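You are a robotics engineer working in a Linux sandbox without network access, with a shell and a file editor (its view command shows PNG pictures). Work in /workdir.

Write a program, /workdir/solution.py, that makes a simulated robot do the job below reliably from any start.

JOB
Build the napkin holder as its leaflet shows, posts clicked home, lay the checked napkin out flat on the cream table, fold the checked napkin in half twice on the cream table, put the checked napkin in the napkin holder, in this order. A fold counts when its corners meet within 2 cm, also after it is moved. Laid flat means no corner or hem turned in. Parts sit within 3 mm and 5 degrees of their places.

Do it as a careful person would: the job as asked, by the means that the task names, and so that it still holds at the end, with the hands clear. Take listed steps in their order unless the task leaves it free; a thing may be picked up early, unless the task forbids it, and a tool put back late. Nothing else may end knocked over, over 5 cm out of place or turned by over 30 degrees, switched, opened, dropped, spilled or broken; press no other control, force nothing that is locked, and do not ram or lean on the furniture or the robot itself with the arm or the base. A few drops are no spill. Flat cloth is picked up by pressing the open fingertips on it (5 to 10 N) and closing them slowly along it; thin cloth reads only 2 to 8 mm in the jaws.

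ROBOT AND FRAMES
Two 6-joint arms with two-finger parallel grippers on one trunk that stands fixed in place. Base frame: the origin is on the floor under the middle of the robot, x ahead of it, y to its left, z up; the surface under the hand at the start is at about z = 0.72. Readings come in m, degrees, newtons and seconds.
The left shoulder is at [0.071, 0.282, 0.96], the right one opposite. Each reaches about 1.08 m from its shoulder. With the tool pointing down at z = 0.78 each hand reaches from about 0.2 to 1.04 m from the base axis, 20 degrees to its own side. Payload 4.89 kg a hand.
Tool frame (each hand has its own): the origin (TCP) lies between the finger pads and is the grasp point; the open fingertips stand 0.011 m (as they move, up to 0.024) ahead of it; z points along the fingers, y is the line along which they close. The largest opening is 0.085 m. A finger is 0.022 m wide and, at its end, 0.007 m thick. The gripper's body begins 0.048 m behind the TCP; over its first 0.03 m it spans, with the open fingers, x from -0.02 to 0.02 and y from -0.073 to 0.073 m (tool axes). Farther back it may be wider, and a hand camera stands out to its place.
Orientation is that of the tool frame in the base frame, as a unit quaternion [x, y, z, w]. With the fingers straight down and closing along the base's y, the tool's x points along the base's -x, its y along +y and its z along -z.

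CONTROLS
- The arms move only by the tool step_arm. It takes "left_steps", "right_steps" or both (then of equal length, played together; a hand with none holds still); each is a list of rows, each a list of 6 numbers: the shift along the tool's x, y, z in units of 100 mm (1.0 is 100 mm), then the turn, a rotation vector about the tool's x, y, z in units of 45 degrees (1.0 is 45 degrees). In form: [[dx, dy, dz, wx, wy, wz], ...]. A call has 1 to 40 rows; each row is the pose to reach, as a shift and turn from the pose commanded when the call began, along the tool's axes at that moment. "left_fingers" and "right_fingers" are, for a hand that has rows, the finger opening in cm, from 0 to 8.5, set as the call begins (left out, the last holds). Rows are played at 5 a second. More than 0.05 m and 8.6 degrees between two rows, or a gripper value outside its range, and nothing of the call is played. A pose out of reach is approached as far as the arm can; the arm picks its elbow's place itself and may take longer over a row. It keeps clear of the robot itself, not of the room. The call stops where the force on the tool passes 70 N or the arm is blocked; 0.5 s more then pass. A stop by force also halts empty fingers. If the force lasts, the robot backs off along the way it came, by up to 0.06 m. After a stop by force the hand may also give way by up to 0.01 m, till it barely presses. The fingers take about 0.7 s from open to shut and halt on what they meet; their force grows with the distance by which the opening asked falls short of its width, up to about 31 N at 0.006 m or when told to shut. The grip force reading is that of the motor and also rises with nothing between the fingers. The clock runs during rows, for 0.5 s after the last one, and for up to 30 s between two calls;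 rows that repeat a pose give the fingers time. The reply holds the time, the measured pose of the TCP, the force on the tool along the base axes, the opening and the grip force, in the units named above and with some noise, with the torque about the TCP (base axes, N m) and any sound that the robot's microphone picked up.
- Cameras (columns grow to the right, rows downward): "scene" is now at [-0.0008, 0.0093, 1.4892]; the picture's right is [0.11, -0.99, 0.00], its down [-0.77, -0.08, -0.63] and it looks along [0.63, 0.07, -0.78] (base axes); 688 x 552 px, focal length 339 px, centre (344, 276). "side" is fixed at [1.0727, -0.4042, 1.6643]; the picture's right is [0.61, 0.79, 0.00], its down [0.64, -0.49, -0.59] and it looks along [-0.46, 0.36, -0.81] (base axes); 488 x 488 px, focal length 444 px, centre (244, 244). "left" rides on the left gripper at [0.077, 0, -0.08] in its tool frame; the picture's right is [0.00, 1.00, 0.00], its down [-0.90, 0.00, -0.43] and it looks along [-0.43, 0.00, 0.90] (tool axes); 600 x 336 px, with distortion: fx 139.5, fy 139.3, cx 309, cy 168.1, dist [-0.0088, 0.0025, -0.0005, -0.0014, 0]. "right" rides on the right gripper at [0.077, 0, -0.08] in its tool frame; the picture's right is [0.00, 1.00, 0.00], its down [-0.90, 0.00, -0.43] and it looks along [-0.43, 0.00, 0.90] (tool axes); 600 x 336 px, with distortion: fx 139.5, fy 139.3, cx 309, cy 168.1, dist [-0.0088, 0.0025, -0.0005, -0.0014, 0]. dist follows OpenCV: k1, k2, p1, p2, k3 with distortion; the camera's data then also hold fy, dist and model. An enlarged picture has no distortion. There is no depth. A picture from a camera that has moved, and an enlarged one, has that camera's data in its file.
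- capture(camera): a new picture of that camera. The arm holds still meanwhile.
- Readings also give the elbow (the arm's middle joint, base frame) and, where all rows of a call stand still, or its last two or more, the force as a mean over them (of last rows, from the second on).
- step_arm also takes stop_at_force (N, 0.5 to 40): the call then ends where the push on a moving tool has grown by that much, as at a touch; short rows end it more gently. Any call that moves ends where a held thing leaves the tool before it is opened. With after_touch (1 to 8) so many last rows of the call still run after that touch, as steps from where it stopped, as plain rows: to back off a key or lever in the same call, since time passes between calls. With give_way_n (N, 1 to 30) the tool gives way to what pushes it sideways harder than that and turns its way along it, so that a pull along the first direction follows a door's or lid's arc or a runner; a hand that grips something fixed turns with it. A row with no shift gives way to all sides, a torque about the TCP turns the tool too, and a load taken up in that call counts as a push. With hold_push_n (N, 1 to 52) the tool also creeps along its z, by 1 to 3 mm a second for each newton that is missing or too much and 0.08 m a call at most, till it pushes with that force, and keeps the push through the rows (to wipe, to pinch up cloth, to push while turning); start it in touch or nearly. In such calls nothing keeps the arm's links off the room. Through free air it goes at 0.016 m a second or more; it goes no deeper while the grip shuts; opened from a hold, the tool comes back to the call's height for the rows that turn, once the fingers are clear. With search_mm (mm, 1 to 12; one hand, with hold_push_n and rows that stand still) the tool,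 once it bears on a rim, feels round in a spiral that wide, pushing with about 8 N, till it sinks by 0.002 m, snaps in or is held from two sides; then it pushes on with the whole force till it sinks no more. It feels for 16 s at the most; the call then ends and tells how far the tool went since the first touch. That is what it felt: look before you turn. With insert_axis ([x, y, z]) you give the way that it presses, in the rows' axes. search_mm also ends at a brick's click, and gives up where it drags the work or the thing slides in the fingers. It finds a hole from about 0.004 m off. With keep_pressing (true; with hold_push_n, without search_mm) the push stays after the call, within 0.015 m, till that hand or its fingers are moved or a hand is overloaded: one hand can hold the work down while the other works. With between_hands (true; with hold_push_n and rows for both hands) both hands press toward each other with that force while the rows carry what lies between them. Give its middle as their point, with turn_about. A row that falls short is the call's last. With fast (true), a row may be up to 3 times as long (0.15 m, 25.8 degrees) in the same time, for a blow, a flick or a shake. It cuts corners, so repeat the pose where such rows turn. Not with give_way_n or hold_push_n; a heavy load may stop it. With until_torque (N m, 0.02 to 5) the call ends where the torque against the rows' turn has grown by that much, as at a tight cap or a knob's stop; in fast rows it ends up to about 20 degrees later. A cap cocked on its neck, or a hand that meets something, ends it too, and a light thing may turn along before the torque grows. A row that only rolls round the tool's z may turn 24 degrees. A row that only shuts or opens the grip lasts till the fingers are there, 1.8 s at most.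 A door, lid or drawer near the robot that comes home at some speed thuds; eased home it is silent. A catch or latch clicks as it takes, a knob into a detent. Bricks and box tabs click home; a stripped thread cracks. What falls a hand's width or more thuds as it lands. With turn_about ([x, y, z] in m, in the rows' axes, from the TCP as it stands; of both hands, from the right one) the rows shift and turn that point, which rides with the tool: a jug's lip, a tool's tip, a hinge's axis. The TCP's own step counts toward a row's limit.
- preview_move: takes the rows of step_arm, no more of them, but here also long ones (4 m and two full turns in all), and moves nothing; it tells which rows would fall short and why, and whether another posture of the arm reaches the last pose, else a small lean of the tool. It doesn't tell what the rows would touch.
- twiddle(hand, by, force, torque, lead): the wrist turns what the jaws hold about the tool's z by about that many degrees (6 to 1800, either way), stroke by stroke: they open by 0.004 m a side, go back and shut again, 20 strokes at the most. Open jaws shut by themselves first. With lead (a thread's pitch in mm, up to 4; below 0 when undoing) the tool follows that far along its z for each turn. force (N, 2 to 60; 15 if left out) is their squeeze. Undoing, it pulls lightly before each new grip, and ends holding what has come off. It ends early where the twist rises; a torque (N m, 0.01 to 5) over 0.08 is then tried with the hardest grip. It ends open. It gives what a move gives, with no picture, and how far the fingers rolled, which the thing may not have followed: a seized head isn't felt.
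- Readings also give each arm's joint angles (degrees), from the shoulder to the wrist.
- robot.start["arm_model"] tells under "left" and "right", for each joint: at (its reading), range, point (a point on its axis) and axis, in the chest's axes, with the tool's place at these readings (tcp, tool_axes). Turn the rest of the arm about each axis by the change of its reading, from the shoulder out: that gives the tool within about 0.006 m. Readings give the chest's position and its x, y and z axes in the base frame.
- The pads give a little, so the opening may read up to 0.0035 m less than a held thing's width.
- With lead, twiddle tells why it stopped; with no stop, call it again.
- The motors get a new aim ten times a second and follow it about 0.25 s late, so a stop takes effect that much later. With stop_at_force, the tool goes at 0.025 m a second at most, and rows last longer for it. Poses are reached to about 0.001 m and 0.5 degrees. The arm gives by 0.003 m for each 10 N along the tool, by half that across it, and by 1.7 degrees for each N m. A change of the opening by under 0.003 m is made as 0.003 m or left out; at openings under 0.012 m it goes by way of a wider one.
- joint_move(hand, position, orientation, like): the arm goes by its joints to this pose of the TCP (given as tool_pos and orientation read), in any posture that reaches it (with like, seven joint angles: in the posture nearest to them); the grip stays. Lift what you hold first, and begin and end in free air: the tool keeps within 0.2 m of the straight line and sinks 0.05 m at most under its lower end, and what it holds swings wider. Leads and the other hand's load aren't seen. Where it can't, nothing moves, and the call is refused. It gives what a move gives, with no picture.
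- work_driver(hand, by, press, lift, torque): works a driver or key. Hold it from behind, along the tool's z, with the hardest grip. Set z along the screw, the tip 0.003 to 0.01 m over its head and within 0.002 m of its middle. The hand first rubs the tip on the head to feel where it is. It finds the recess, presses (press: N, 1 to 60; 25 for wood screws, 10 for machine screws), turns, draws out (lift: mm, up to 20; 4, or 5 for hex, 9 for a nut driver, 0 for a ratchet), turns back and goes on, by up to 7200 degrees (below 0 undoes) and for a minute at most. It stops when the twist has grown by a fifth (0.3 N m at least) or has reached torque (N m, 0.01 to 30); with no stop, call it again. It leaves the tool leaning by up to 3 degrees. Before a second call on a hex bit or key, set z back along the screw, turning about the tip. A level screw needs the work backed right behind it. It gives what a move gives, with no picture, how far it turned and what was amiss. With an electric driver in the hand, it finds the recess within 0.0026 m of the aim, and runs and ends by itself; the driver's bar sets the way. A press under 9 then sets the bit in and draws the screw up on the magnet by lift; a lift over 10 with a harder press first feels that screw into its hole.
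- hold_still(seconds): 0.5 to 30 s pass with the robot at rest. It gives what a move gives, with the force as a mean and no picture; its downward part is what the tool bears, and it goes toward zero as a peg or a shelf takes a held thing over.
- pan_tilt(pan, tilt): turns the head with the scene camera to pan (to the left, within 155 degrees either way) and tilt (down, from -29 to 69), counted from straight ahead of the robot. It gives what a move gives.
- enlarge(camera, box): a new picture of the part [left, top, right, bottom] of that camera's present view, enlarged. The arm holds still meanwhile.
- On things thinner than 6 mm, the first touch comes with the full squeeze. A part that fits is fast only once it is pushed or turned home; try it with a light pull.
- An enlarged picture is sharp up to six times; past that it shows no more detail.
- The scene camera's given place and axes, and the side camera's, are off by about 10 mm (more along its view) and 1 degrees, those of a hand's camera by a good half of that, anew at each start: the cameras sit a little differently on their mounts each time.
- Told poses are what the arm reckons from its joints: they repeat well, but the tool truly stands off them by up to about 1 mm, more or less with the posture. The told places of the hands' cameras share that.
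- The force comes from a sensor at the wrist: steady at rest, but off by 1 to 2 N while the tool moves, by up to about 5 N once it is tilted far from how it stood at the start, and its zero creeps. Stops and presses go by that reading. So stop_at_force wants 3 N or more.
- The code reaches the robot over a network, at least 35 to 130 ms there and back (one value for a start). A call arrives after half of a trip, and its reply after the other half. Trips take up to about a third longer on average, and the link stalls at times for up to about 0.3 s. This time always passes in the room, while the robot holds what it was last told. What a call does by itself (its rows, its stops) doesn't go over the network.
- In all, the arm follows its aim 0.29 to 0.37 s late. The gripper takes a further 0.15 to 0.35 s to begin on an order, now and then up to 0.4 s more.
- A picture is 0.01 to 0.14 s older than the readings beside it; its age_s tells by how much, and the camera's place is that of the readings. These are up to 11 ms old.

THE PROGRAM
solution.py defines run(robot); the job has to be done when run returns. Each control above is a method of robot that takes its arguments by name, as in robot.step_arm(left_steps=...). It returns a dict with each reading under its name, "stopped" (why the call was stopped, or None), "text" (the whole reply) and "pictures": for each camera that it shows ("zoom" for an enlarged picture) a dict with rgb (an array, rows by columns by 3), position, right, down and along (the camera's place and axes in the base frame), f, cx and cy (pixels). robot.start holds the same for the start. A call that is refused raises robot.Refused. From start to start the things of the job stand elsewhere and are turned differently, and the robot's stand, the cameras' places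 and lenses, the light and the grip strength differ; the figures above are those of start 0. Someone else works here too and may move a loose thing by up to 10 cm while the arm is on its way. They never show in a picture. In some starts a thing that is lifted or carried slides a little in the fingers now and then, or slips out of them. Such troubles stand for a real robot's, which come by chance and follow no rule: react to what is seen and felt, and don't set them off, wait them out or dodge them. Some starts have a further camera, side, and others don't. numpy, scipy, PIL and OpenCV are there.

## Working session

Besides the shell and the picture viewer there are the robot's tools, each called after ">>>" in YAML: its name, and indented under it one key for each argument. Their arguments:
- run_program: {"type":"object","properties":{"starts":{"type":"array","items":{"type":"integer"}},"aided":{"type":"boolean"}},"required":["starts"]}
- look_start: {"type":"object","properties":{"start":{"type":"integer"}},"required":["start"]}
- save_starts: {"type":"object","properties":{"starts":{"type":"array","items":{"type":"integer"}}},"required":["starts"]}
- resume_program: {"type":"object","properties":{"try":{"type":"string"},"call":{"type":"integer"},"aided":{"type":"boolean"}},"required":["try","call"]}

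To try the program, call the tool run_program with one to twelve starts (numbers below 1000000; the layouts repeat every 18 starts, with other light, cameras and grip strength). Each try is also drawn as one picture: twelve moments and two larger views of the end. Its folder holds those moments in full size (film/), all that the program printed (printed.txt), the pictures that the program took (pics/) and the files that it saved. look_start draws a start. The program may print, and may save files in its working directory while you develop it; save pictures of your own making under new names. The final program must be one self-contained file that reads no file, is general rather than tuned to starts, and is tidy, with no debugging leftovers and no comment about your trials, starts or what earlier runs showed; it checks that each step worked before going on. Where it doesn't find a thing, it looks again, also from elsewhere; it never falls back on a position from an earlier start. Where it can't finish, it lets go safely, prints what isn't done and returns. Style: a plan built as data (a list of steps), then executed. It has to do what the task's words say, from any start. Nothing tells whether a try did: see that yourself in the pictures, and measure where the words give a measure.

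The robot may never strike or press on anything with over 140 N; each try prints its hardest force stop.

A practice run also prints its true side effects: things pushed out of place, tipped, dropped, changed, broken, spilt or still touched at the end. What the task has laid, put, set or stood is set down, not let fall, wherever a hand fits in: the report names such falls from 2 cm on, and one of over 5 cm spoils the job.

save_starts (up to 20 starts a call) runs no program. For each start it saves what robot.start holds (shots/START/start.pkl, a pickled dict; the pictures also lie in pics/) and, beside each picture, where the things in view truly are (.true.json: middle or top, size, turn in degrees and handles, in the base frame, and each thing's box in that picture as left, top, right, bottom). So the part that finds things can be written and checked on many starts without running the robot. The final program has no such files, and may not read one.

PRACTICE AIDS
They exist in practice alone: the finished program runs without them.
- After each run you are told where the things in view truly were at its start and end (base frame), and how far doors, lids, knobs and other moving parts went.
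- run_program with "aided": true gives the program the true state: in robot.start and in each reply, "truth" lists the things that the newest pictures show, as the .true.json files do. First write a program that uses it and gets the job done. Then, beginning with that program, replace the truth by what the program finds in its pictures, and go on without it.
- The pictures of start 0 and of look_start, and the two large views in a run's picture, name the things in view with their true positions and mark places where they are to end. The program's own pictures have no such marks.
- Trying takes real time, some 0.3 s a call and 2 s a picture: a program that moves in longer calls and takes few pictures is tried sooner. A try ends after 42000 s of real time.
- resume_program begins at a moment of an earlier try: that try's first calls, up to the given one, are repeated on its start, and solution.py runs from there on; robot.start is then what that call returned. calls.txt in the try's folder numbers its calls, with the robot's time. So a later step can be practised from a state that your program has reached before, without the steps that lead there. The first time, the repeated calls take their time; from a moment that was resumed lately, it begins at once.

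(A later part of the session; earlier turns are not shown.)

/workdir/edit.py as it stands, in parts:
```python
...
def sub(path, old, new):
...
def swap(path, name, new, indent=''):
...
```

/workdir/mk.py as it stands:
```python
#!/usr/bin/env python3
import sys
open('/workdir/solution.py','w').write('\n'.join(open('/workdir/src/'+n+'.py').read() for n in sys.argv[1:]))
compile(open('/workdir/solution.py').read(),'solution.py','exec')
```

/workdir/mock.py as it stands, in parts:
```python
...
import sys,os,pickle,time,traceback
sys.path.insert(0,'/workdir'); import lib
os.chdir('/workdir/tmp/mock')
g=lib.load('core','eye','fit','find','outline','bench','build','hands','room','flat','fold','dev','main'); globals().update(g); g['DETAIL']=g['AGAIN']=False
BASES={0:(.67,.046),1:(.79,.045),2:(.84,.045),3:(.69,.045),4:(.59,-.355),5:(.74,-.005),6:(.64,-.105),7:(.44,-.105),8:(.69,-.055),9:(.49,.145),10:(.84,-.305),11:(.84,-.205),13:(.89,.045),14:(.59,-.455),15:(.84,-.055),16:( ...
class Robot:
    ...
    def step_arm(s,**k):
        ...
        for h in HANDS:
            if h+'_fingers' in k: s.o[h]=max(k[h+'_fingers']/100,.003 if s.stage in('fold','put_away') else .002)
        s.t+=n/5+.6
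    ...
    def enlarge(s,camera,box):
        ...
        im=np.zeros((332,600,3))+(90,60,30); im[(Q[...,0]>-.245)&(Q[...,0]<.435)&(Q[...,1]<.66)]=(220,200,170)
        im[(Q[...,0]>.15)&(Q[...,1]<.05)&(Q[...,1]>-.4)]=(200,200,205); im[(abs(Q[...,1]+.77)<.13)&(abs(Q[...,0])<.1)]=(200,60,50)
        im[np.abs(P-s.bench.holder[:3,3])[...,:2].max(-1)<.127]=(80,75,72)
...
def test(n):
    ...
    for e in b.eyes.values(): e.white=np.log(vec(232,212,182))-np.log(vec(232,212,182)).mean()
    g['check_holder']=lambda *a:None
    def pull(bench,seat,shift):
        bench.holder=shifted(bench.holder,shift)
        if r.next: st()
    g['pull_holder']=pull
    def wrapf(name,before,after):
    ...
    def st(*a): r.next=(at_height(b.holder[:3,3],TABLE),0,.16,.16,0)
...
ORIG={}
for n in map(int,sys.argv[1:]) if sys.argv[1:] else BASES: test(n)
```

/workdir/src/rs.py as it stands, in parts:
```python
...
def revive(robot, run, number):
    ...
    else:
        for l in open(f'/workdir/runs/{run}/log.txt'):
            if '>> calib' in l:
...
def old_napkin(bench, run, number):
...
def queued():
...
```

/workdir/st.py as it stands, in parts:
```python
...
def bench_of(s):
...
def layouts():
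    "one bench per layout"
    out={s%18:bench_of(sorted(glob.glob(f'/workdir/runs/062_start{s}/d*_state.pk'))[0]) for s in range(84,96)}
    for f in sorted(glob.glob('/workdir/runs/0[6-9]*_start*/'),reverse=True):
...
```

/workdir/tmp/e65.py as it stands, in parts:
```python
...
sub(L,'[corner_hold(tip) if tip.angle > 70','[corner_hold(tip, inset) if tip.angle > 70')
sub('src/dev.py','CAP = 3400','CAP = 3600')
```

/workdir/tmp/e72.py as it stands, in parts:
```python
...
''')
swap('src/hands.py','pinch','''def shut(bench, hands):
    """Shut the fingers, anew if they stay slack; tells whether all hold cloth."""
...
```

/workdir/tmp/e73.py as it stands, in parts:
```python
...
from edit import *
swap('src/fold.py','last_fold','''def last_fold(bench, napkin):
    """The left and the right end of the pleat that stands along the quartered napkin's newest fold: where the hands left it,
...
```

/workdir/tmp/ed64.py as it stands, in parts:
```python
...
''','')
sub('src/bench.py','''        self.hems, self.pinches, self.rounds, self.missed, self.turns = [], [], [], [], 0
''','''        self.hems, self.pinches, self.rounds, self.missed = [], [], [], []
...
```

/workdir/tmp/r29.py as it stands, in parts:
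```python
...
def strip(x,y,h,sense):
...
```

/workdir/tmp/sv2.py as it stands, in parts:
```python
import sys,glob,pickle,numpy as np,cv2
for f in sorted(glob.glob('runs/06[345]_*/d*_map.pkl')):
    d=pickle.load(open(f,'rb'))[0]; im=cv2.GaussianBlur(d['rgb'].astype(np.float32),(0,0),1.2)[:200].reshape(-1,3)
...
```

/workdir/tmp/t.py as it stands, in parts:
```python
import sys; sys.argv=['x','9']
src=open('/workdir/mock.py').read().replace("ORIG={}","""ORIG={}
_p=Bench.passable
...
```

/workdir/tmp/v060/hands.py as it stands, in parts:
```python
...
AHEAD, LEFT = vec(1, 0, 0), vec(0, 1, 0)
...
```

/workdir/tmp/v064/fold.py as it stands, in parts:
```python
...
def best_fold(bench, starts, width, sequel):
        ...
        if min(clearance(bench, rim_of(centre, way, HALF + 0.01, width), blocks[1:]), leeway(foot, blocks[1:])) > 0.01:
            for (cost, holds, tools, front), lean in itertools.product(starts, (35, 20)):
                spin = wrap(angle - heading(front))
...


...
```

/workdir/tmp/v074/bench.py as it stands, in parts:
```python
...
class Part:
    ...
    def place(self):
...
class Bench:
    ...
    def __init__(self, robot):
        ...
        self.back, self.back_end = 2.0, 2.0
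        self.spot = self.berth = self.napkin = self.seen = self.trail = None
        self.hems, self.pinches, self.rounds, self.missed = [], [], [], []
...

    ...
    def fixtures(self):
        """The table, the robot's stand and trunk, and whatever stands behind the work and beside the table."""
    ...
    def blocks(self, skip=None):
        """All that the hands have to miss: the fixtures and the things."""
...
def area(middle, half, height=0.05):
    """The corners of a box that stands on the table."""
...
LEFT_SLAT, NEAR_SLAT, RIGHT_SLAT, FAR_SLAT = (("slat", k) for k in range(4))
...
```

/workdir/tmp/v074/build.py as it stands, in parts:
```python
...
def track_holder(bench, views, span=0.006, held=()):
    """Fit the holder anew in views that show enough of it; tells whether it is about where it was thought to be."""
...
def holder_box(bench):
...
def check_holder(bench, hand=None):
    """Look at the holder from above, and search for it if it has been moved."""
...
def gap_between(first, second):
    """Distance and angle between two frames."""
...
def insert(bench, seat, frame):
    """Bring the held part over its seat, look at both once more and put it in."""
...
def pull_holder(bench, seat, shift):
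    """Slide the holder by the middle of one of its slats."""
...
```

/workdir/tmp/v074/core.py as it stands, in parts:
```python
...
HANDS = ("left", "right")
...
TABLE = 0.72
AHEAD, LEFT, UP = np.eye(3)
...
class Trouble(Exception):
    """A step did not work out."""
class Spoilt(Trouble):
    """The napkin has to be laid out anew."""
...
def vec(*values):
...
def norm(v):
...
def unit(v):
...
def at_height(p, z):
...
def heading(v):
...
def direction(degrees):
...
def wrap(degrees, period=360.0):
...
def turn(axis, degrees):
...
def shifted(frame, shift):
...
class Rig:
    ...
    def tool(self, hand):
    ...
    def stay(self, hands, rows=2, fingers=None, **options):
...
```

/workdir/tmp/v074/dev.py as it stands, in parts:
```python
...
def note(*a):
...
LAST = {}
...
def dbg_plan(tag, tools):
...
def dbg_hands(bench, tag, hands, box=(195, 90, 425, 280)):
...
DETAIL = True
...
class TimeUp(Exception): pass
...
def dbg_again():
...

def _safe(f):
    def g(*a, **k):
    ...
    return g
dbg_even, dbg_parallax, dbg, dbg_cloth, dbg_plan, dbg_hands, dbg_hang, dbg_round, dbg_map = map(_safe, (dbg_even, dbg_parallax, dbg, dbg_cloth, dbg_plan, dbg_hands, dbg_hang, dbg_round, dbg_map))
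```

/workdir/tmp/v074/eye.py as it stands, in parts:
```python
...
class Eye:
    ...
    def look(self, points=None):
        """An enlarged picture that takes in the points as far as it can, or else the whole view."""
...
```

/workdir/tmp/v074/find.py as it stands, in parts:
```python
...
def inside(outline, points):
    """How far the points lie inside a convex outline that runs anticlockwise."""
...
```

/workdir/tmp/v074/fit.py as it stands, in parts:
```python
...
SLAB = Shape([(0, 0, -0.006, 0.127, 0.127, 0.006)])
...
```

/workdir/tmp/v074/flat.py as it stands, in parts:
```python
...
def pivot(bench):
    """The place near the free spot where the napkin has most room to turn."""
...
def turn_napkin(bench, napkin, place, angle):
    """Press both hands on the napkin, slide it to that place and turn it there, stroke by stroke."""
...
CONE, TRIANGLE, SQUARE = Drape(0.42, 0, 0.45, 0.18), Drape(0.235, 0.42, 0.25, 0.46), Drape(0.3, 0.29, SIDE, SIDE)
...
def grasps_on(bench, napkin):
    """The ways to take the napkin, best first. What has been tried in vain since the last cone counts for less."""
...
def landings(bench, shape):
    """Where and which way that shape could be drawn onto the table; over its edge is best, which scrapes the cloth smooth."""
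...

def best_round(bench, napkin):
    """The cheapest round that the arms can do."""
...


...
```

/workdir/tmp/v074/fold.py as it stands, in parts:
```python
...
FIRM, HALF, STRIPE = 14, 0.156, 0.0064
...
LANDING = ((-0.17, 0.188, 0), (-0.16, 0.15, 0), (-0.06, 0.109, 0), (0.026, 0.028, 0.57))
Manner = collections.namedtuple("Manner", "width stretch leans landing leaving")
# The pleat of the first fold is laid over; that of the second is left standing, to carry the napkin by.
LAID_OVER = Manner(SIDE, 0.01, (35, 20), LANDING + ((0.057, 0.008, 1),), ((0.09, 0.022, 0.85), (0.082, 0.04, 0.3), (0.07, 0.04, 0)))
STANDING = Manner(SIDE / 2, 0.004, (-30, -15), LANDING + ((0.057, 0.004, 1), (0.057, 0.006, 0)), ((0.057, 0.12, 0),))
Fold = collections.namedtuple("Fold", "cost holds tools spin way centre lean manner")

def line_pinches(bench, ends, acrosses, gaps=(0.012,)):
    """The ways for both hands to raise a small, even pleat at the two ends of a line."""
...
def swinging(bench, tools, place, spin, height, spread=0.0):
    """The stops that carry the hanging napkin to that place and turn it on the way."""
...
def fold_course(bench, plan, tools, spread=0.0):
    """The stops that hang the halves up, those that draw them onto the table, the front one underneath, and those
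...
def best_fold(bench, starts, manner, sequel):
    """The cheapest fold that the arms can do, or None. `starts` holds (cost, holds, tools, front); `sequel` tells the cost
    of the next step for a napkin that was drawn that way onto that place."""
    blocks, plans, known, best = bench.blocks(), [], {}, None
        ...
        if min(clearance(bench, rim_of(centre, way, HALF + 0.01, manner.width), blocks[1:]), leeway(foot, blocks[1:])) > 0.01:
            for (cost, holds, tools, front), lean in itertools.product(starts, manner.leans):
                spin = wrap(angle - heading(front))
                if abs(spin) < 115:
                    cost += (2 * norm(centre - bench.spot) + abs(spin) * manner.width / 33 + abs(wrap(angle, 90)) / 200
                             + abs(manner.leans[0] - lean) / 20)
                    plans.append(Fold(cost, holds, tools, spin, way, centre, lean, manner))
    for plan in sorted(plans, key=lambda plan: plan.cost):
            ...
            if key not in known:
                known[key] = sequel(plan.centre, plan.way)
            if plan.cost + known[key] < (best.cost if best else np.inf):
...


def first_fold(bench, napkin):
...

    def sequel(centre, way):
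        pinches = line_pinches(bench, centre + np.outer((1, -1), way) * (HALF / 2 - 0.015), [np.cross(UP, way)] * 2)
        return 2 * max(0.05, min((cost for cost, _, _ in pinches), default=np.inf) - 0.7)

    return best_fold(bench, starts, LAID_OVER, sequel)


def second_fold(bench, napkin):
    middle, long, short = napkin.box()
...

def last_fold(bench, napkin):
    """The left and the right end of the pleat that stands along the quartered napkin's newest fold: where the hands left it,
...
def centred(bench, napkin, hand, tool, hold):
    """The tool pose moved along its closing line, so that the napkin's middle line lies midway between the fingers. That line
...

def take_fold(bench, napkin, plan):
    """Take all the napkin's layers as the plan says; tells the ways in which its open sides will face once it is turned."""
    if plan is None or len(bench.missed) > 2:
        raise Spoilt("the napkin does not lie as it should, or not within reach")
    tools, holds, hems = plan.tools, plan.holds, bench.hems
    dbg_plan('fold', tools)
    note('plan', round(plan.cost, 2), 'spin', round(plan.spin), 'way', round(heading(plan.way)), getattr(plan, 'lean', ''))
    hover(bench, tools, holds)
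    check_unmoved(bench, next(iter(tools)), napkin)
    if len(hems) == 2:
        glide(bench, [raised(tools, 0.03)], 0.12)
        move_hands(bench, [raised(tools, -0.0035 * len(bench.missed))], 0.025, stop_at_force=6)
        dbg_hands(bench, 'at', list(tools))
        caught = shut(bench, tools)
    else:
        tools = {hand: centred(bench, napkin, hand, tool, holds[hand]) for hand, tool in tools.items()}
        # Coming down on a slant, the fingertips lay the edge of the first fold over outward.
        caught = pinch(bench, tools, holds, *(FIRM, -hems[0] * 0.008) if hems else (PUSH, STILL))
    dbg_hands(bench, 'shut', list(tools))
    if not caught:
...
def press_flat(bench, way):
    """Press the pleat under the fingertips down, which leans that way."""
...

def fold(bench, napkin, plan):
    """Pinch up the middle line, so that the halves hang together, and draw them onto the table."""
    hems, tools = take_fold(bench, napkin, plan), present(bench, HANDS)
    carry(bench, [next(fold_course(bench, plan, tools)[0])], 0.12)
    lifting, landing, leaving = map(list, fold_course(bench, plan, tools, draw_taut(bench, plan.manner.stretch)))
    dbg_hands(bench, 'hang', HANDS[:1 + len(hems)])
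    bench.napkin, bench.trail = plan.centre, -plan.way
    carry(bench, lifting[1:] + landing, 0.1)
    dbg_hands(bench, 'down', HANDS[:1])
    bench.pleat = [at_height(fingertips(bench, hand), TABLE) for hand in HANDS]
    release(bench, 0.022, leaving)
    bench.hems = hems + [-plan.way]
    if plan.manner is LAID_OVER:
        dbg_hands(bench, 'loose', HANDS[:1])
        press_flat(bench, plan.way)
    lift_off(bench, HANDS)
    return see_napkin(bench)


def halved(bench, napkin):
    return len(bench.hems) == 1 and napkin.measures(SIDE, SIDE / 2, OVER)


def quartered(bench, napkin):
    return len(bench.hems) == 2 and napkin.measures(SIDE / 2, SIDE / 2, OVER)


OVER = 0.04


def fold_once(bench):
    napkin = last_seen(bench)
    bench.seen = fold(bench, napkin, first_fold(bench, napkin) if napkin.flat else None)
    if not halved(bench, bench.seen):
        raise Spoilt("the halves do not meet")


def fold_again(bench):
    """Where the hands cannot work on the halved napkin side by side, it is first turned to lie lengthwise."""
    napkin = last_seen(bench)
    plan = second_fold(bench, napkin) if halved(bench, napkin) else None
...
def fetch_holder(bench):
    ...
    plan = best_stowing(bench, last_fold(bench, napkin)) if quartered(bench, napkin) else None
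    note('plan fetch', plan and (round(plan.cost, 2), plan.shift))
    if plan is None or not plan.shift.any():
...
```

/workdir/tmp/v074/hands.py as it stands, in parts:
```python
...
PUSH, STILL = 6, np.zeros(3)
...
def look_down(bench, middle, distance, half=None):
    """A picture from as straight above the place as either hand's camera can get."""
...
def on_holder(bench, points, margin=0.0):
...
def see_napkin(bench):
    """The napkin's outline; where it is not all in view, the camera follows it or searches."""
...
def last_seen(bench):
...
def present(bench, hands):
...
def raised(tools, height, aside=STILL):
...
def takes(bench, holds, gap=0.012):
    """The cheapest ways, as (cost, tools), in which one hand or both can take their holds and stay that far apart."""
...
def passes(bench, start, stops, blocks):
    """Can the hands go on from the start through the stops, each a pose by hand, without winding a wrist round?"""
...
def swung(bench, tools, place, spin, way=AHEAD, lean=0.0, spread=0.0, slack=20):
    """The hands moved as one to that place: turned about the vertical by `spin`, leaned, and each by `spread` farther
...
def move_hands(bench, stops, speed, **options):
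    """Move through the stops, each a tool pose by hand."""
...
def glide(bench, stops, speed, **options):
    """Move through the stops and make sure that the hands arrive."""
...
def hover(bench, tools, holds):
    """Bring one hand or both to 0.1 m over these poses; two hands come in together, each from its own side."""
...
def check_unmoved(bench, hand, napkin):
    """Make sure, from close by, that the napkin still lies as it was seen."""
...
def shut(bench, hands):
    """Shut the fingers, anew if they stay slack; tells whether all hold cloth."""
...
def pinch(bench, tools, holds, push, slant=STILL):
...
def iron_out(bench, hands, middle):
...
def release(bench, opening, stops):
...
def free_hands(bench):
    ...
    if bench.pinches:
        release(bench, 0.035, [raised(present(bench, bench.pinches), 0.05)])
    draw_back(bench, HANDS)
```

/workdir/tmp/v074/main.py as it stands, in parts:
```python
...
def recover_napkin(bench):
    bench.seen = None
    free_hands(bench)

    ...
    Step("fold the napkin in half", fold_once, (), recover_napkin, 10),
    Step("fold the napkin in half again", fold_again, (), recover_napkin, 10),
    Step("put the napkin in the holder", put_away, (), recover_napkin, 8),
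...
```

```bash
cd /workdir && cat > tmp/e75.py <<'E'
import sys,re; sys.path.insert(0,'/workdir')
from edit import *
F='src/fold.py'
s=open(F).read()
a=s.index('Manner = collections'); b=s.index('Fold = collections')
s=s[:a]+'''Manner = collections.namedtuple("Manner", "width stretch landing leaving")
HALVING = Manner(SIDE, 0.01, LANDING + ((0.057, 0.008, 1),), ((0.09, 0.022, 0.85), (0.082, 0.04, 0.3), (0.07, 0.04, 0)))
QUARTERING = Manner(SIDE / 2, 0.004, LANDING + ((0.057, 0.004, 1), (0.054, 0.008, 1)), ((0.045, 0.06, 0),))
'''+s[b:]
a=s.index('def fold(bench')
s=s[:a]+'''def fold(bench, napkin, plan):
    """Pinch up the middle line, so that the halves hang together, draw them onto the table and open the fingers; tells the
    stops that lead on from there."""
    hems, tools = take_fold(bench, napkin, plan), present(bench, HANDS)
    carry(bench, [next(fold_course(bench, plan, tools)[0])], 0.12)
    lifting, landing, leaving = map(list, fold_course(bench, plan, tools, draw_taut(bench, plan.manner.stretch)))
    dbg_hands(bench, 'hang', HANDS[:1 + len(hems)])
    bench.napkin, bench.trail = plan.centre, -plan.way
    carry(bench, lifting[1:] + landing, 0.1)
    dbg_hands(bench, 'down', HANDS[:1])
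    release(bench, 0.022)
    dbg_hands(bench, 'loose', HANDS[:1 + len(hems)])
    bench.hems = hems + [-plan.way]
    return leaving


def halved(bench, napkin):
    return len(bench.hems) == 1 and napkin.measures(SIDE, SIDE / 2, OVER)


def see_half(bench):
    napkin = last_seen(bench)
    if not halved(bench, napkin):
        raise Spoilt("the halves do not meet")
    return napkin


OVER = 0.04


def fold_once(bench):
    napkin = last_seen(bench)
    plan = first_fold(bench, napkin) if napkin.flat else None
    move_hands(bench, fold(bench, napkin, plan), 0.1)
    press_flat(bench, plan.way)
    lift_off(bench, HANDS)
    bench.seen = see_half(bench)


def fold_again(bench):
    """The open fingers stay about the fold, ready to take it on to the holder."""
    napkin = see_half(bench)
    bench.onward = fold(bench, napkin, second_fold(bench, napkin))
    bench.rig.stay(HANDS, 10)


# ---------------------------------------------------------------- putting it away

# Stops as (way from the holder's middle, height, lean).
OVER_WALL = ((-0.165, 0.22, 0), (-0.165, 0.175, 0), (-0.1, 0.16, 10), (-0.03, 0.112, 20))
INTO_HOLDER = ((0.022, 0.064, 20), (0.052, 0.036, 12), (0.066, 0.022, 4))
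OUT_OF_HOLDER = ((0.07, 0.034, 2), (0.076, 0.066, 0), (0.076, 0.14, 0))
Stowing = collections.namedtuple("Stowing", "cost tools spin way shift")


def stow_course(bench, plan):
    """The stops that hang the folded napkin up before the holder, those that draw it over its side, which bends its end back,
    those that lay it down, and those that take the open fingers off it."""
    def along(path):
        return (swung(bench, plan.tools, middle + plan.way * s + UP * z, plan.spin, plan.way, lean, slack=30) for s, z, lean in path)

    middle = at_height(bench.holder[:3, 3], TABLE)
    lifting = swinging(bench, plan.tools, middle + plan.way * OVER_WALL[0][0], plan.spin, OVER_WALL[0][1])
    return itertools.chain(lifting, along(OVER_WALL[:1])), along(OVER_WALL[1:]), along(INTO_HOLDER), along(OUT_OF_HOLDER)


def with_holder_slid(bench, shift):
    imagined = copy.copy(bench)
    imagined.holder = shifted(bench.holder, shift)
    return imagined


def stowings(bench, starts, shifts=(STILL,)):
    """The ways, cheapest first, to take the napkin from one of the starts into the holder, slid by one of the shifts."""
    plans = []
    for (cost, _, tools, front), k, shift in itertools.product(starts, range(4), shifts):
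        way = direction(heading(bench.holder[:3, 0]) + 90 * k)
        stretch = max(norm((bench.holder[:3, 3] + shift + way * 0.07 - bench.rig.arms[hand].root)[:2]) for hand in tools)
        # Other things may lie close behind the holder and to its right.
        spin, crowded = wrap(heading(way) - heading(front)), max(0, way[1], -way[0])
        if abs(spin) < 115:
            cost += abs(spin) / 200 + 1.5 * crowded + 0.15 * np.count_nonzero(shift) + norm(shift) + 6 * max(0, stretch - 0.91)
            plans.append(Stowing(cost, tools, spin, way, shift))
    for plan in sorted(plans, key=lambda plan: plan.cost):
        imagined = with_holder_slid(bench, plan.shift)
        if passes(imagined, plan.tools, itertools.chain(*stow_course(imagined, plan)), imagined.blocks()):
            yield plan


def holder_shifts(bench, napkin):
    """The ways to slide the holder toward the robot's middle that keep it on the table and off the napkin."""
    yield STILL
    for x, y in itertools.product((0, -0.04, -0.08, -0.11), (0.06, 0.12, 0.17, 0.22, 0.27)):
        imagined = with_holder_slid(bench, vec(x, y, 0))
        plate = rim_of(imagined.holder[:3, 3], imagined.holder[:3, 0], *SLAB.half[:2] * 2)
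        if min(inside(bench.table, plate).min() + 0.02, leeway(plate, bench.fixtures()[1:])) > 0.003 \\
                and not on_holder(imagined, napkin.rim, 0.03).any():
            yield vec(x, y, 0)


def best_shift(bench, napkin):
    """How the holder is to be slid so that the halved napkin can be folded and taken on into it, or None."""
    plans = stowings(bench, second_starts(bench, napkin), list(holder_shifts(bench, napkin)))
    return next((plan.shift for plan in plans if second_fold(with_holder_slid(bench, plan.shift), napkin)), None)


def fetch_holder(bench):
    """Turn the halved napkin lengthwise, so that the hands work side by side, and slide the holder to where both reach it."""
    napkin = see_half(bench)
    askew = wrap(heading(napkin.box()[1]), 180)
    shift = best_shift(bench, napkin) if abs(askew) < 25 else None
    if shift is None:
        turn_napkin(bench, napkin, pivot(bench), -askew)
        napkin = see_half(bench)
        shift = best_shift(bench, napkin)
    note('plan fetch', shift)
    if shift is None:
        raise Spoilt("the hands cannot take the napkin from there to the holder")
    for seat, way in ((NEAR_SLAT, AHEAD), (LEFT_SLAT, LEFT)):
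        if shift @ way:
            pull_holder(bench, seat, shift * way)
    if not shift.any():
        check_holder(bench)
    bench.seen = napkin


def stowed(bench, napkin):
    return napkin.measures(SIDE / 2, SIDE / 2, OVER) and on_holder(bench, napkin.rim, -0.015).all()


def put_away(bench):
    """Shut the fingers on the last fold again and lay the napkin in the holder."""
    rising, hems, bench.onward = bench.onward, bench.hems, None
    plan = rising and next(stowings(bench, [(0, None, rising[-1], -hems[-1])]), None)
    note('plan', plan and (round(plan.cost, 2), round(plan.spin), round(heading(plan.way))))
    if not plan or not shut(bench, HANDS):
        raise Spoilt("the fingers have lost the fold")
    dbg_hands(bench, 'shut', HANDS)
    lifting, crossing, landing, leaving = map(list, stow_course(bench, plan))
    bench.hems = []
    carry(bench, rising + lifting, 0.1)
    dbg_hands(bench, 'hang', HANDS[:1])
    track_holder(copy.copy(bench), [bench.eyes["right"].look(holder_box(bench))])
    carry(bench, crossing, 0.1)
    bench.napkin = at_height(bench.holder[:3, 3], TABLE)
    carry(bench, landing, 0.025, stop_at_force=15)
    dbg_hands(bench, 'in', HANDS)
    release(bench, 0.022)
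    move_hands(bench, leaving, 0.1)
    bench.hems = [turn(UP, plan.spin) @ hem for hem in hems]
    lift_off(bench, HANDS)
    if not stowed(bench, see_napkin(bench)):
        raise Spoilt("the napkin does not lie neatly in the holder")
    dbg_corner(bench)
    dbg_again()
'''
open(F,'w').write(s)
swap(F,'last_fold','')
swap(F,'second_fold','''def second_starts(bench, napkin):
    middle, long, short = napkin.box()
    ends = np.array([np.mean([napkin.edge(middle + short * k, long * sense) for k in (-0.3, 0.3)], axis=0) for sense in (1, -1)])
    edges = np.array([napkin.edge(ends.mean(0), short * sense) for sense in (1, -1)])
    inward, across = unit(edges[1] - edges[0]) * 0.012, unit(ends[0] - ends[1])
    return [(0.7 * cost, holds, tools, np.cross(UP, inward) * sense)
            for cost, holds, tools in line_pinches(bench, edges + (inward, -inward), (across, across), (0.012, 0.045)) for sense in (1, -1)]


def second_fold(bench, napkin):
    """The same grip has to take the napkin on into the holder."""
    def sequel(plan):
        *_, tools = fold_course(bench, plan, plan.tools)[2]
        return 0 if any(stowings(bench, [(0, None, tools, plan.way)])) else np.inf

    starts = [(plan.cost, *start[1:]) for start in second_starts(bench, napkin) for plan in itertools.islice(stowings(bench, [start]), 1)]
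    return best_fold(bench, starts, QUARTERING, sequel)
''')
swap(F,'take_fold','''def take_fold(bench, napkin, plan):
    """Pinch all the napkin's layers as the plan says; tells the ways in which its open sides will face once it is turned."""
    if plan is None:
        raise Spoilt("the napkin does not lie as it should, or not within reach")
    holds, hems = plan.holds, bench.hems
    dbg_plan('fold', plan.tools)
    note('plan', round(plan.cost, 2), 'spin', round(plan.spin), 'way', round(heading(plan.way)), plan.lean)
    hover(bench, plan.tools, holds)
    check_unmoved(bench, "left", napkin)
    tools = {hand: centred(bench, napkin, hand, tool, holds[hand]) for hand, tool in plan.tools.items()}
    # Coming down on a slant, the fingertips lay the edge of the first fold over outward.
    caught = pinch(bench, tools, holds, *(FIRM, -hems[0] * 0.008) if hems else (PUSH, STILL))
    dbg_hands(bench, 'shut', HANDS)
    if not caught:
        iron_out(bench, HANDS, napkin.middle)
        raise Trouble("the fingers did not catch the cloth")
    bench.hems = []
    return [turn(UP, plan.spin) @ hem for hem in hems]
''')
sub(F,'itertools.product(starts, manner.leans)','itertools.product(starts, (35, 20))')
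sub(F,'''                    cost += (2 * norm(centre - bench.spot) + abs(spin) * manner.width / 33 + abs(wrap(angle, 90)) / 200
                             + abs(manner.leans[0] - lean) / 20)
''','''                    cost += 2 * norm(centre - bench.spot) + abs(spin) * manner.width / 33 + abs(wrap(angle, 90)) / 200 + (35 - lean) / 20
''')
sub(F,'sequel(plan.centre, plan.way)','sequel(plan)')
sub(F,'''    of the next step for a napkin that was drawn that way onto that place."""''','''    of the step that follows a fold."""''')
sub(F,'''    def sequel(centre, way):
        pinches = line_pinches(bench, centre + np.outer((1, -1), way) * (HALF / 2 - 0.015), [np.cross(UP, way)] * 2)''','''    def sequel(plan):
        pinches = line_pinches(bench, plan.centre + np.outer((1, -1), plan.way) * (HALF / 2 - 0.015), [np.cross(UP, plan.way)] * 2)''')
sub(F,'starts, LAID_OVER,','starts, HALVING,')
swap('src/hands.py','release','''def release(bench, opening):
    bench.rig.stay(bench.pinches, 4, fingers=opening)
    bench.pinches = []
''')
sub('src/hands.py','''        release(bench, 0.035, [raised(present(bench, bench.pinches), 0.05)])
''','''        release(bench, 0.035)
''')
sub('src/bench.py','self.spot = self.berth = self.napkin = self.seen = self.trail = None','self.spot = self.berth = self.napkin = self.seen = self.trail = self.onward = None')
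sub('src/main.py','''    bench.seen = None
    free''','''    bench.seen = bench.onward = None
    free''')
sub('src/main.py','''    Step("fold the napkin in half again"''','''    Step("bring the holder near", fetch_holder, (), recover_napkin, 10),
    Step("fold the napkin in half again"''')
sub('src/dev.py','def _safe(f):','''def dbg_corner(bench):
    global DBG
    if not DETAIL: return
    n = LAST['napkin']; out = unit(sum(bench.hems)); tip = n.tip(out).place
    for k, (d, off) in enumerate(((0.3, 0), (0.27, 0.1))):
        look_down(bench, tip + out * off, d); h = min(HANDS, key=lambda h: norm(bench.rig.place(h) - tip))
        view = bench.eyes[h].look(area(tip - out * 0.03, 0.06, 0)); DBG += 1
        cv2.imwrite(f'k{DBG:03d}.png', view.rgb[:, :, ::-1])
        pickle.dump((dict(rgb=view.rgb, told=view.told, frame=view.frame, f=view.f, centre=view.centre, white=view.white, fingers=[(s.boxes, f) for s, f in view.fingers]), []), open(f'd{DBG:03d}_corner.pkl', 'wb'))

def _safe(f):''')
sub('src/dev.py','dbg_even, dbg_parallax, dbg, dbg_cloth, dbg_plan, dbg_hands, dbg_hang, dbg_round, dbg_map = map(_safe, (','dbg_corner, dbg_even, dbg_parallax, dbg, dbg_cloth, dbg_plan, dbg_hands, dbg_hang, dbg_round, dbg_map = map(_safe, (dbg_corner, ')
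sub('mock.py',"g['check_holder']=lambda *a:None","g['check_holder']=g['track_holder']=lambda *a:None")
sub('mock.py',"        if r.next: st()\n","        if r.next==1: st()\n")
sub('mock.py',"in('fold','put_away')","in('fold','put_away','after release')")
sub('mock.py',"'plan fetch',","'plan fetch','fold',")
E
python3 tmp/e75.py; grep -n "release(" src/{flat,hands,fold,room,build,main}.py; (N=7 python3 mock.py 0 2 7 14 > tmp/m1.txt 2>&1 & N=7 python3 mock.py 4 9 10 13 > tmp/m2.txt 2>&1; wait); cat tmp/m1.txt tmp/m2.txt
```

```text
src/hands.py:279:def release(bench, opening):
src/hands.py:341:        release(bench, 0.035)
src/fold.py:156:    release(bench, 0.022)
src/fold.py:293:    release(bench, 0.022)
0 (0.67, 0.046) ok spot [0.62 0.05] holder [ 0.64 -0.21] t 349 cpu 43 0 [] 
      blunt [-2. -3. -2. -1.] True 
      fold [('l', [0.49, 0.041], 2, 0), ('r', [0.761, 0.051], 2, 0)]
      plan 0.64 spin -2 way -90 35
      plan fetch [0.   0.17 0.  ]
      fold [('l', [0.625, 0.104], -90, 8), ('r', [0.625, -0.02], 90, 0)]
      plan 0.46 spin 0 way 0 35
      plan (np.float64(0.0), 0, 0)
2 (0.84, 0.045) ok spot [0.78 0.03] holder [ 0.72 -0.13] t 427 cpu 49 0 [] 
      blunt [-3. -3. -3. -3.] True 
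      fold [('l', [0.923, 0.105], 2, 8), ('r', [0.652, 0.096], 2, 8)]
      plan 1.28 spin -2 way 90 35
      plan fetch [0.   0.27 0.  ]
      fold [('l', [0.78, 0.217], -90, 0), ('r', [0.78, 0.091], 90, 8)]
      plan 0.63 spin 0 way 0 35
      plan (np.float64(0.02), 0, 0)
7 (0.44, -0.105) ok spot [0.41 0.  ] holder [ 0.41 -0.26] t 479 cpu 40 0 [] 
      blunt [-3. -2. -3. -3.] True 
      fold [('l', [0.505, 0.075], 2, 0), ('r', [0.234, 0.065], 2, 0)]
      plan 0.73 spin -2 way -90 35
      plan fetch [0.   0.17 0.  ]
      fold [('l', [0.409, 0.062], -90, 15), ('r', [0.409, -0.066], 90, 0)]
      plan 2.21 spin 0 way 180 35
      plan (np.float64(1.5), 0, 180)
14 (0.59, -0.455) lay the napkin out flat: the napkin does not come flat spot [ 0.56 -0.02] holder [ 0.59 -0.46] t 345 cpu 38 0 [] 
      TROUBLE no hand reaches the napkin
      TROUBLE no hand reaches the napkin
      TROUBLE no hand reaches the napkin
      TROUBLE no hand reaches the napkin
      TROUBLE no hand reaches the napkin
      TROUBLE no hand reaches the napkin
      TROUBLE no hand reaches the napkin
4 (0.59, -0.355) ok spot [0.54 0.01] holder [ 0.57 -0.26] t 344 cpu 39 0 [] 
      blunt [-2. -3. -3. -3.] True 
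      fold [('l', [0.41, 0.0], 2, 0), ('r', [0.681, 0.01], 2, 0)]
      plan 0.64 spin -2 way -90 35
      plan fetch [0.   0.17 0.  ]
      fold [('l', [0.545, 0.071], -90, 0), ('r', [0.545, -0.053], 90, 8)]
      plan 0.46 spin 0 way 0 35
      plan (np.float64(0.0), 0, 0)
9 (0.49, 0.145) ok spot [0.46 0.06] holder [ 0.46 -0.25] t 349 cpu 35 0 [] 
      blunt [-2. -3. -2. -3.] True 
      fold [('l', [0.285, 0.05], 2, 0), ('r', [0.548, 0.059], 2, 8)]
      plan 0.87 spin -2 way 90 35
      plan fetch [0.   0.06 0.  ]
      fold [('l', [0.46, 0.122], -90, 0), ('r', [0.46, -0.004], 90, 8)]
      plan 0.46 spin 0 way 0 35
      plan (np.float64(0.0), 0, 0)
10 (0.84, -0.305) ok spot [0.78 0.01] holder [ 0.72 -0.25] t 468 cpu 55 0 [] 
      plan 1.69 spin -2 way 0 35
      turn [('l', [0.787, 0.17], -25, 0), ('r', [0.694, -0.03], -25, 0)]
      plan turn 90 90 [0.74 0.01]
      plan fetch [0.   0.17 0.  ]
      fold [('l', [0.742, 0.074], -90, 0), ('r', [0.742, -0.049], 90, 8)]
      plan 0.95 spin 0 way 0 35
      plan (np.float64(0.49), 0, 0)
13 (0.89, 0.045) ok spot [0.83 0.03] holder [ 0.77 -0.23] t 466 cpu 43 0 [] 
      plan 1.74 spin -2 way 0 35
      turn [('l', [0.796, 0.19], -25, 0), ('r', [0.703, -0.01], -25, 0)]
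      plan turn 90 90 [0.79 0.03]
      plan fetch [0.   0.17 0.  ]
      fold [('l', [0.792, 0.095], -90, 0), ('r', [0.792, -0.029], 90, 8)]
      plan 1.25 spin 0 way 0 35
      plan (np.float64(0.63), 0, 0)
```

```bash
cd /workdir && (N=60 python3 mock.py 14 2>&1 | uniq > tmp/m1.txt; N=5 python3 mock.py 1 3 >> tmp/m1.txt 2>&1) & (cd /workdir; N=5 python3 mock.py 5 6 16 11 > tmp/m2.txt 2>&1); wait; cd /workdir; cat tmp/m1.txt tmp/m2.txt
```

```text
14 (0.59, -0.455) lay the napkin out flat: the napkin does not come flat spot [ 0.56 -0.02] holder [ 0.59 -0.46] t 345 cpu 39 0 [] 
      TROUBLE no hand reaches the napkin
1 (0.79, 0.045) ok spot [0.73 0.03] holder [ 0.67 -0.23] t 418 cpu 45 0 [] 
      plan 1.01 spin -2 way 90 35
      plan fetch [0.   0.17 0.  ]
      fold [('l', [0.73, 0.088], -90, 8), ('r', [0.73, -0.035], 90, 0)]
      plan 0.65 spin 0 way 0 35
      plan (np.float64(0.18), 0, 0)
3 (0.69, 0.045) ok spot [0.64 0.05] holder [ 0.66 -0.21] t 349 cpu 43 0 [] 
      plan 0.64 spin -2 way 90 35
      plan fetch [0.   0.17 0.  ]
      fold [('l', [0.645, 0.111], -90, 0), ('r', [0.645, -0.013], 90, 8)]
      plan 0.54 spin 0 way 0 35
      plan (np.float64(0.08), 0, 0)
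5 (0.74, -0.005) ok spot [0.7  0.03] holder [ 0.63 -0.23] t 350 cpu 46 0 [] 
      plan 0.64 spin -2 way -90 35
      plan fetch [-0.08  0.17  0.  ]
      fold [('l', [0.696, 0.091], -90, 0), ('r', [0.696, -0.033], 90, 8)]
      plan 0.5 spin 0 way 0 35
      plan (np.float64(0.04), 0, 0)
6 (0.64, -0.105) ok spot [0.6 0. ] holder [ 0.61 -0.26] t 350 cpu 44 0 [] 
      plan 0.64 spin -2 way 90 35
      plan fetch [0.   0.17 0.  ]
      fold [('l', [0.596, 0.066], -90, 0), ('r', [0.596, -0.059], 90, 8)]
      plan 0.52 spin 0 way 0 35
      plan (np.float64(0.06), 0, 0)
16 (0.54, -0.005) ok spot [0.51 0.01] holder [ 0.51 -0.25] t 388 cpu 39 0 [] 
      plan 0.64 spin -2 way 90 35
      plan fetch [0.   0.17 0.  ]
      fold [('l', [0.511, 0.077], -90, 0), ('r', [0.511, -0.049], 90, 8)]
      plan 0.46 spin 0 way 0 35
      plan (np.float64(0.0), 0, 0)
11 (0.84, -0.205) ok spot [0.78 0.02] holder [ 0.72 -0.19] t 436 cpu 53 0 [] 
      plan 1.66 spin -2 way 90 35
      plan fetch [0.   0.22 0.  ]
      fold [('l', [0.781, 0.146], -90, 0), ('r', [0.781, 0.021], 90, 8)]
      plan 0.91 spin 0 way 0 35
      plan (np.float64(0.25), 0, 0)
```

```bash
cd /workdir && cat > tmp/m14.py <<'E'
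import sys; sys.argv=['mock']; src=open('/workdir/mock.py').read().replace('for n in map(int,sys.argv[1:]) if sys.argv[1:] else BASES: test(n)','')
exec(src)
def br(bench,napkin):
    print(napkin.middle,napkin.share,bench.back,bench.back_end,bench.table,{s.length:len(list(landings(bench,s))) for s in (CONE,TRIANGLE,SQUARE)})
    gs=grasps_on(bench,napkin); print([(round(x.cost,1),len(takes(bench,x.holds)),list(x.holds.values())[0].point[:2].round(2)) for x in gs]); raise SystemExit
g['best_round']=br; test(14)
E
python3 tmp/m14.py
```

```text
[ 0.5899 -0.055   0.723 ] 0.22033387793101558 0.737 2.0 [[ 0.345 -1.655  0.72 ]
 [ 0.91  -1.655  0.72 ]
 [ 0.91   0.205  0.72 ]
 [ 0.345  0.205  0.72 ]] {0.45: 0, 0.25: 0, 0.331: 17}
[(np.float64(3.7), 1, array([ 0.66, -0.07])), (np.float64(3.7), 2, array([ 0.66, -0.07])), (np.float64(3.7), 1, array([ 0.66, -0.07])), (np.float64(3.7), 2, array([ 0.66, -0.07])), (np.float64(3.8), 1, array([ 0.52, -0.04])), (np.float64(3.8), 2, array([ 0.52, -0.04])), (np.float64(3.8), 2, array([0.63, 0.01])), (np.float64(3.8), 2, array([0.63, 0.01])), (np.float64(3.8), 2, array([ 0.55, -0.12])), (np.float64(3.8), 2, array([ 0.55, -0.12])), (np.float64(3.8), 2, array([ 0.52, -0.04])), (np.float64(3.8), 2, array([ 0.52, -0.04])), (np.float64(3.9), 2, array([0.63, 0.  ])), (np.float64(3.9), 2, array([0.63, 0.  ])), (np.float64(4.0), 1, array([ 0.52, -0.03])), (np.float64(4.0), 2, array([ 0.52, -0.03])), (np.float64(4.0), 2, array([ 0.55, -0.11])), (np.float64(4.0), 2, array([ 0.55, -0.11])), (np.float64(4.3), 2, array([ 0.53, -0.03])), (np.float64(4.3), 2, array([ 0.53, -0.03])), (np.float64(4.5), 2, array([ 0.65, -0.08])), (np.float64(4.5), 2, array([ 0.65, -0.08])), (np.float64(4.9), 2, array([ 0.53, -0.06])), (np.float64(4.9), 2, array([ 0.53, -0.06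])), (np.float64(5.1), 2, array([ 0.64, -0.02])), (np.float64(5.1), 1, array([ 0.64, -0.02])), (np.float64(8.0), 2, array([ 0.57, -0.06])), (np.float64(8.0), 2, array([ 0.57, -0.06])), (np.float64(8.0), 2, array([ 0.57, -0.06])), (np.float64(8.0), 2, array([ 0.57, -0.06]))]
```

```bash
cd /workdir && sed -i 's/=(200,200,205)/=(160,160,165)/' mock.py && cat > tmp/sv3.py <<'E'
import sys,re; sys.path.insert(0,'/workdir'); sys.path.insert(0,'/workdir/tmp')
from gl import *
G['dbg']=lambda *a:None
for d in sorted(glob.glob('runs/06[45]_*')):
    fs=sorted(glob.glob(d+'/d*_map.pkl'))[-3:]; l=[l for l in open(d+'/log.txt') if '>> room' in l]
    if not l: continue
    b=bench_of(sorted(glob.glob(d+'/d*_state.pk'))[0]); h=np.array(re.search(r'holder \[(.*)\]',l[0])[1].split(),float); b.holder[:3,3]=h; b.back=h[0]+.147; b.back_end=2
    vs=iter(map(vload,fs)); G['look_down']=lambda *a:next(vs); run=G['survey'](b); o=l[0].split()
    print(d[5:],'run %.2f back %.3f %.2f'%(run,b.back,b.back_end),'| was %.2f %.3f %.2f'%tuple(float(o[i]) for i in (o.index('run')+1,o.index('back')+1,o.index('back')+2)))
E
python3 tmp/sv3.py & N=6 python3 mock.py 14; wait
cat > src/x2.py <<'E'
RUN, PIC = '065_start124', 99
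def run(robot):
    queued()
    bench = revive(robot, RUN, PIC); rig = bench.rig; bench.seen = old_napkin(bench, RUN, PIC)
    G = globals(); hov = hover; G['AGAIN'] = False
    def quick(b, t, h):
        if max(gap_between(rig.tool(k), v)[1] for k, v in t.items()) > 25: return hov(b, t, h)
        glide(b, [raised(t, 0.1)], 0.15, fingers=0.038)
    G['hover'] = quick
    try: fold_again(bench); put_away(bench)
    finally: print("".join(l[6:].split(" tool")[0].strip() + "\n" for l in open("log.txt") if l.startswith("   >>")))
E
./mk.py core eye fit find outline bench build hands room flat fold dev rs x2; echo pass > tmp/queue.txt
```

```text
064_start108 run 0.45 back 0.826 0.03 | was 0.45 0.849 0.03
064_start109 run 0.45 back 0.951 0.06 | was 0.45 0.977 0.26
064_start110 run 0.45 back 0.880 2.00 | was 0.45 1.053 2.00
064_start111 run 0.45 back 0.838 0.17 | was 0.45 0.843 0.17
064_start112 run 0.45 back 0.745 -0.22 | was 0.45 0.737 -0.22
064_start113 run 0.45 back 0.911 -0.08 | was 0.45 0.911 -0.08
064_start114 run 0.45 back 0.786 -0.21 | was 0.45 0.787 -0.21
064_start115 run 0.45 back 0.587 -0.12 | was 0.45 0.584 -0.12
064_start116 run 0.45 back 0.871 -0.09 | was 0.45 0.871 -0.09
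064_start117 run 0.45 back 0.655 0.17 | was 0.45 0.656 0.17
064_start118 run 0.45 back 0.986 -0.23 | was 0.45 1.000 -0.23
064_start119 run 0.45 back 0.999 -0.16 | was 0.45 1.000 -0.16
065_start120 run 0.45 back 0.954 0.27 | was 0.45 0.984 0.27
065_start121 run 0.45 back 0.937 2.00 | was 0.45 1.050 2.00
065_start122 run 0.45 back 0.756 -0.37 | was 0.45 0.766 -0.37
065_start123 run 0.45 back 1.003 -0.01 | was 0.02 0.989 -0.01
065_start124 run 0.45 back 0.705 -0.06 | was 0.45 0.713 -0.06
065_start125 run 0.45 back 0.904 -0.01 | was 0.02 0.899 -0.00
065_start126 run 0.45 back 0.841 0.01 | was 0.45 0.846 0.01
065_start127 run 0.45 back 0.955 0.07 | was 0.45 0.977 0.07
065_start128 run 0.45 back 0.880 2.00 | was 0.45 1.053 2.00
065_start129 run 0.45 back 0.837 0.17 | was 0.45 0.838 0.17
065_start130 run 0.45 back 0.755 -0.22 | was 0.45 0.755 -0.22
065_start131 run 0.45 back 0.945 -0.09 | was 0.45 0.945 -0.09
14 (0.59, -0.455) ok spot [ 0.64 -0.05] holder [ 0.58 -0.31] t 389 cpu 43 0 [] 
      fold [('l', [0.5, -0.055], 2, 0), ('r', [0.771, -0.045], 2, 0)]
      plan 0.64 spin -2 way -90 35
      plan fetch [0.   0.17 0.  ]
      fold [('l', [0.636, 0.017], -90, 0), ('r', [0.636, -0.109], 90, 8)]
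      plan 0.73 spin 0 way 0 35
      plan (np.float64(0.19), 0, 0)
```

>>> resume_program:
  try: "065_start124"
  call: 568
  aided: true

```text
start 124: the program ran to its end; ended at 1175 s after 44 calls; force stops 0; side effects: none; picture: runs/075_start124/film.png
truly, at the start (base frame, m): oak slat middle [0.374, 0.002, 0.736], turned -88.0 degrees; oak slat middle [0.326, -0.004, 0.736], turned -81.0 degrees; oak slat middle [0.554, -0.183, 0.736], turned 1.0 degrees; oak slat middle [0.588, -0.219, 0.736], turned -2.0 degrees; grooved post middle [0.526, -0.322, 0.735], turned 172.0 degrees; grooved post middle [0.519, -0.401, 0.735], turned -72.0 degrees; grooved post middle [0.34, -0.163, 0.735], turned -143.0 degrees; grooved post middle [0.412, -0.275, 0.735], turned -113.0 degrees; checked napkin middle [0.569, 0.338, 0.741], its own corners [[0.517, 0.345, 0.734], [0.577, 0.25, 0.722], [0.649, 0.351, 0.721], [0.518, 0.461, 0.721]], 20% lying open; cream table top [0.635, -0.32, 0.72], turned -90.0 degrees; napkin holder top [0.54, -0.005, 0.732], turned -90.0 degrees; napkin holder leaflet middle [0.821, -0.305, 0.853], turned -93.0 degrees; napkin holder middle [0.54, -0.005, 0.73], turned -90.0 degrees
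truly, at the end (base frame, m): oak slat middle [0.513, -0.14, 0.76], turned 179.0 degrees; oak slat middle [0.511, -0.361, 0.76], turned 0.0 degrees; oak slat middle [0.403, -0.249, 0.76], turned -90.0 degrees; oak slat middle [0.622, -0.25, 0.76], turned 90.0 degrees; grooved post middle [0.623, -0.141, 0.756], turned 179.0 degrees; grooved post middle [0.622, -0.361, 0.756], turned 90.0 degrees; grooved post middle [0.402, -0.359, 0.756], turned -1.0 degrees; grooved post middle [0.403, -0.139, 0.756], turned -92.0 degrees; checked napkin middle [0.511, -0.255, 0.735], its own corners [[0.429, -0.334, 0.733], [0.433, -0.333, 0.737], [0.437, -0.336, 0.737], [0.436, -0.336, 0.733]], 24% lying open; cream table top [0.635, -0.32, 0.72], turned -90.0 degrees; napkin holder top [0.513, -0.25, 0.732], turned -90.0 degrees; napkin holder middle [0.513, -0.25, 0.73], turned -90.0 degrees; shutter rail middle [0.575, 0.81, 0.816], turned -90.0 degrees; fittings block middle [0.45, 0.85, 0.74], turned -90.0 degrees; child t-shirt middle [0.557, -0.75, 0.742], its own corners (two of the hem, then the upper outer ends) [[0.507, -0.773, 0.723], [0.561, -0.744, 0.722], [0.589, -0.812, 0.721], [0.513, -0.635, 0.722]], the middle of its top edge [0.602, -0.715, 0.722], 22% lying open; napkin holder leaflet middle [0.821, -0.305, 0.853], turned -93.0 degrees
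pass
fold [('l', [0.645, 0.224], -90, 0), ('r', [0.645, 0.101], 90, 15)]
plan 0.87 spin 0 way 0 35
unmoved 0 48
centred left -0.0016052054582229856 0.43
centred right -0.0039783387607849816 0.43
pinch [(0.0032, 30.8), (0.0027, 31.1)]
shut o 0.0032 [[799, 85, 1], [495, 91, 1], [496, 90, 2], [792, 86, 3]] d [304, 2, 296, 7, 303, 297]
shut o 0.0027 [[799, 85, 1], [495, 91, 1], [496, 90, 2], [792, 86, 3]] d [304, 2, 296, 7, 303, 297]
span 0.115 0.122
hang o 0.0032 [[647, 82, 34], [640, 86, 35], [630, 85, 40], [655, 87, 40]] d [8, 11, 25, 11, 18, 16]
hang o 0.0027 [[648, 82, 34], [642, 86, 35], [635, 84, 40], [658, 86, 40]] d [7, 9, 23, 12, 14, 17]
down o 0.0032 [[468, 94, 1], [464, 98, 5], [468, 96, 4], [474, 96, 1]] d [7, 5, 7, 6, 4, 11]
loose o 0.0225 [[467, 95, 1], [463, 99, 4], [467, 97, 4], [474, 97, 1]] d [6, 4, 8, 7, 4, 12]
loose o 0.0216 [[467, 95, 1], [463, 99, 4], [467, 97, 4], [474, 97, 1]] d [6, 4, 8, 7, 4, 12]
plan (np.float64(0.0), 0, 0)
pinch [(0.0027, 30.7), (0.0027, 30.7)]
shut o 0.0027 [[467, 94, 1], [468, 95, 4], [474, 91, 4], [473, 96, 1]] d [3, 7, 6, 6, 8, 6]
shut o 0.0027 [[467, 94, 1], [468, 95, 4], [474, 91, 4], [473, 96, 1]] d [3, 7, 6, 6, 8, 6]
hang o 0.0027 [[340, -337, 65], [337, -332, 72], [337, -340, 78], [354, -334, 71]] d [9, 10, 19, 16, 14, 17]
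holder [ 0.5079 -0.4492] -0.1 0.8
pic 1 holder
in o 0.0032 [[429, -335, 13], [434, -333, 17], [437, -337, 17], [436, -336, 13]] d [7, 5, 4, 7, 9, 5]
in o 0.0027 [[429, -335, 13], [434, -333, 17], [437, -337, 17], [436, -336, 13]] d [7, 5, 4, 7, 9, 5]
cloth 2 #38 a=0.244 box=0.171x0.160 open=0.24 top=0.752  d=[6, 5, 4, 7, 9, 6] z=[13, 17, 17, 13]
FINISHED 482
```

```bash
cd /workdir; ls runs/065_start129/c*.jpg | tail -14 | tr '\n' ' '; ls runs/065_start121/c*.jpg | wc -l; ./mont.py out 7 0.42 $(ls runs/065_start129/c*.jpg | tail -12 | head -7) $(ls runs/065_start121/c*.jpg | head -28)
```

```text
runs/065_start129/c087.jpg runs/065_start129/c088.jpg runs/065_start129/c089.jpg runs/065_start129/c090.jpg runs/065_start129/c091.jpg runs/065_start129/c092.jpg runs/065_start129/c093.jpg runs/065_start129/c096.jpg runs/065_start129/c097.jpg runs/065_start129/c100.jpg runs/065_start129/c101.jpg runs/065_start129/c102.jpg runs/065_start129/c103.jpg runs/065_start129/c107.jpg 16
```

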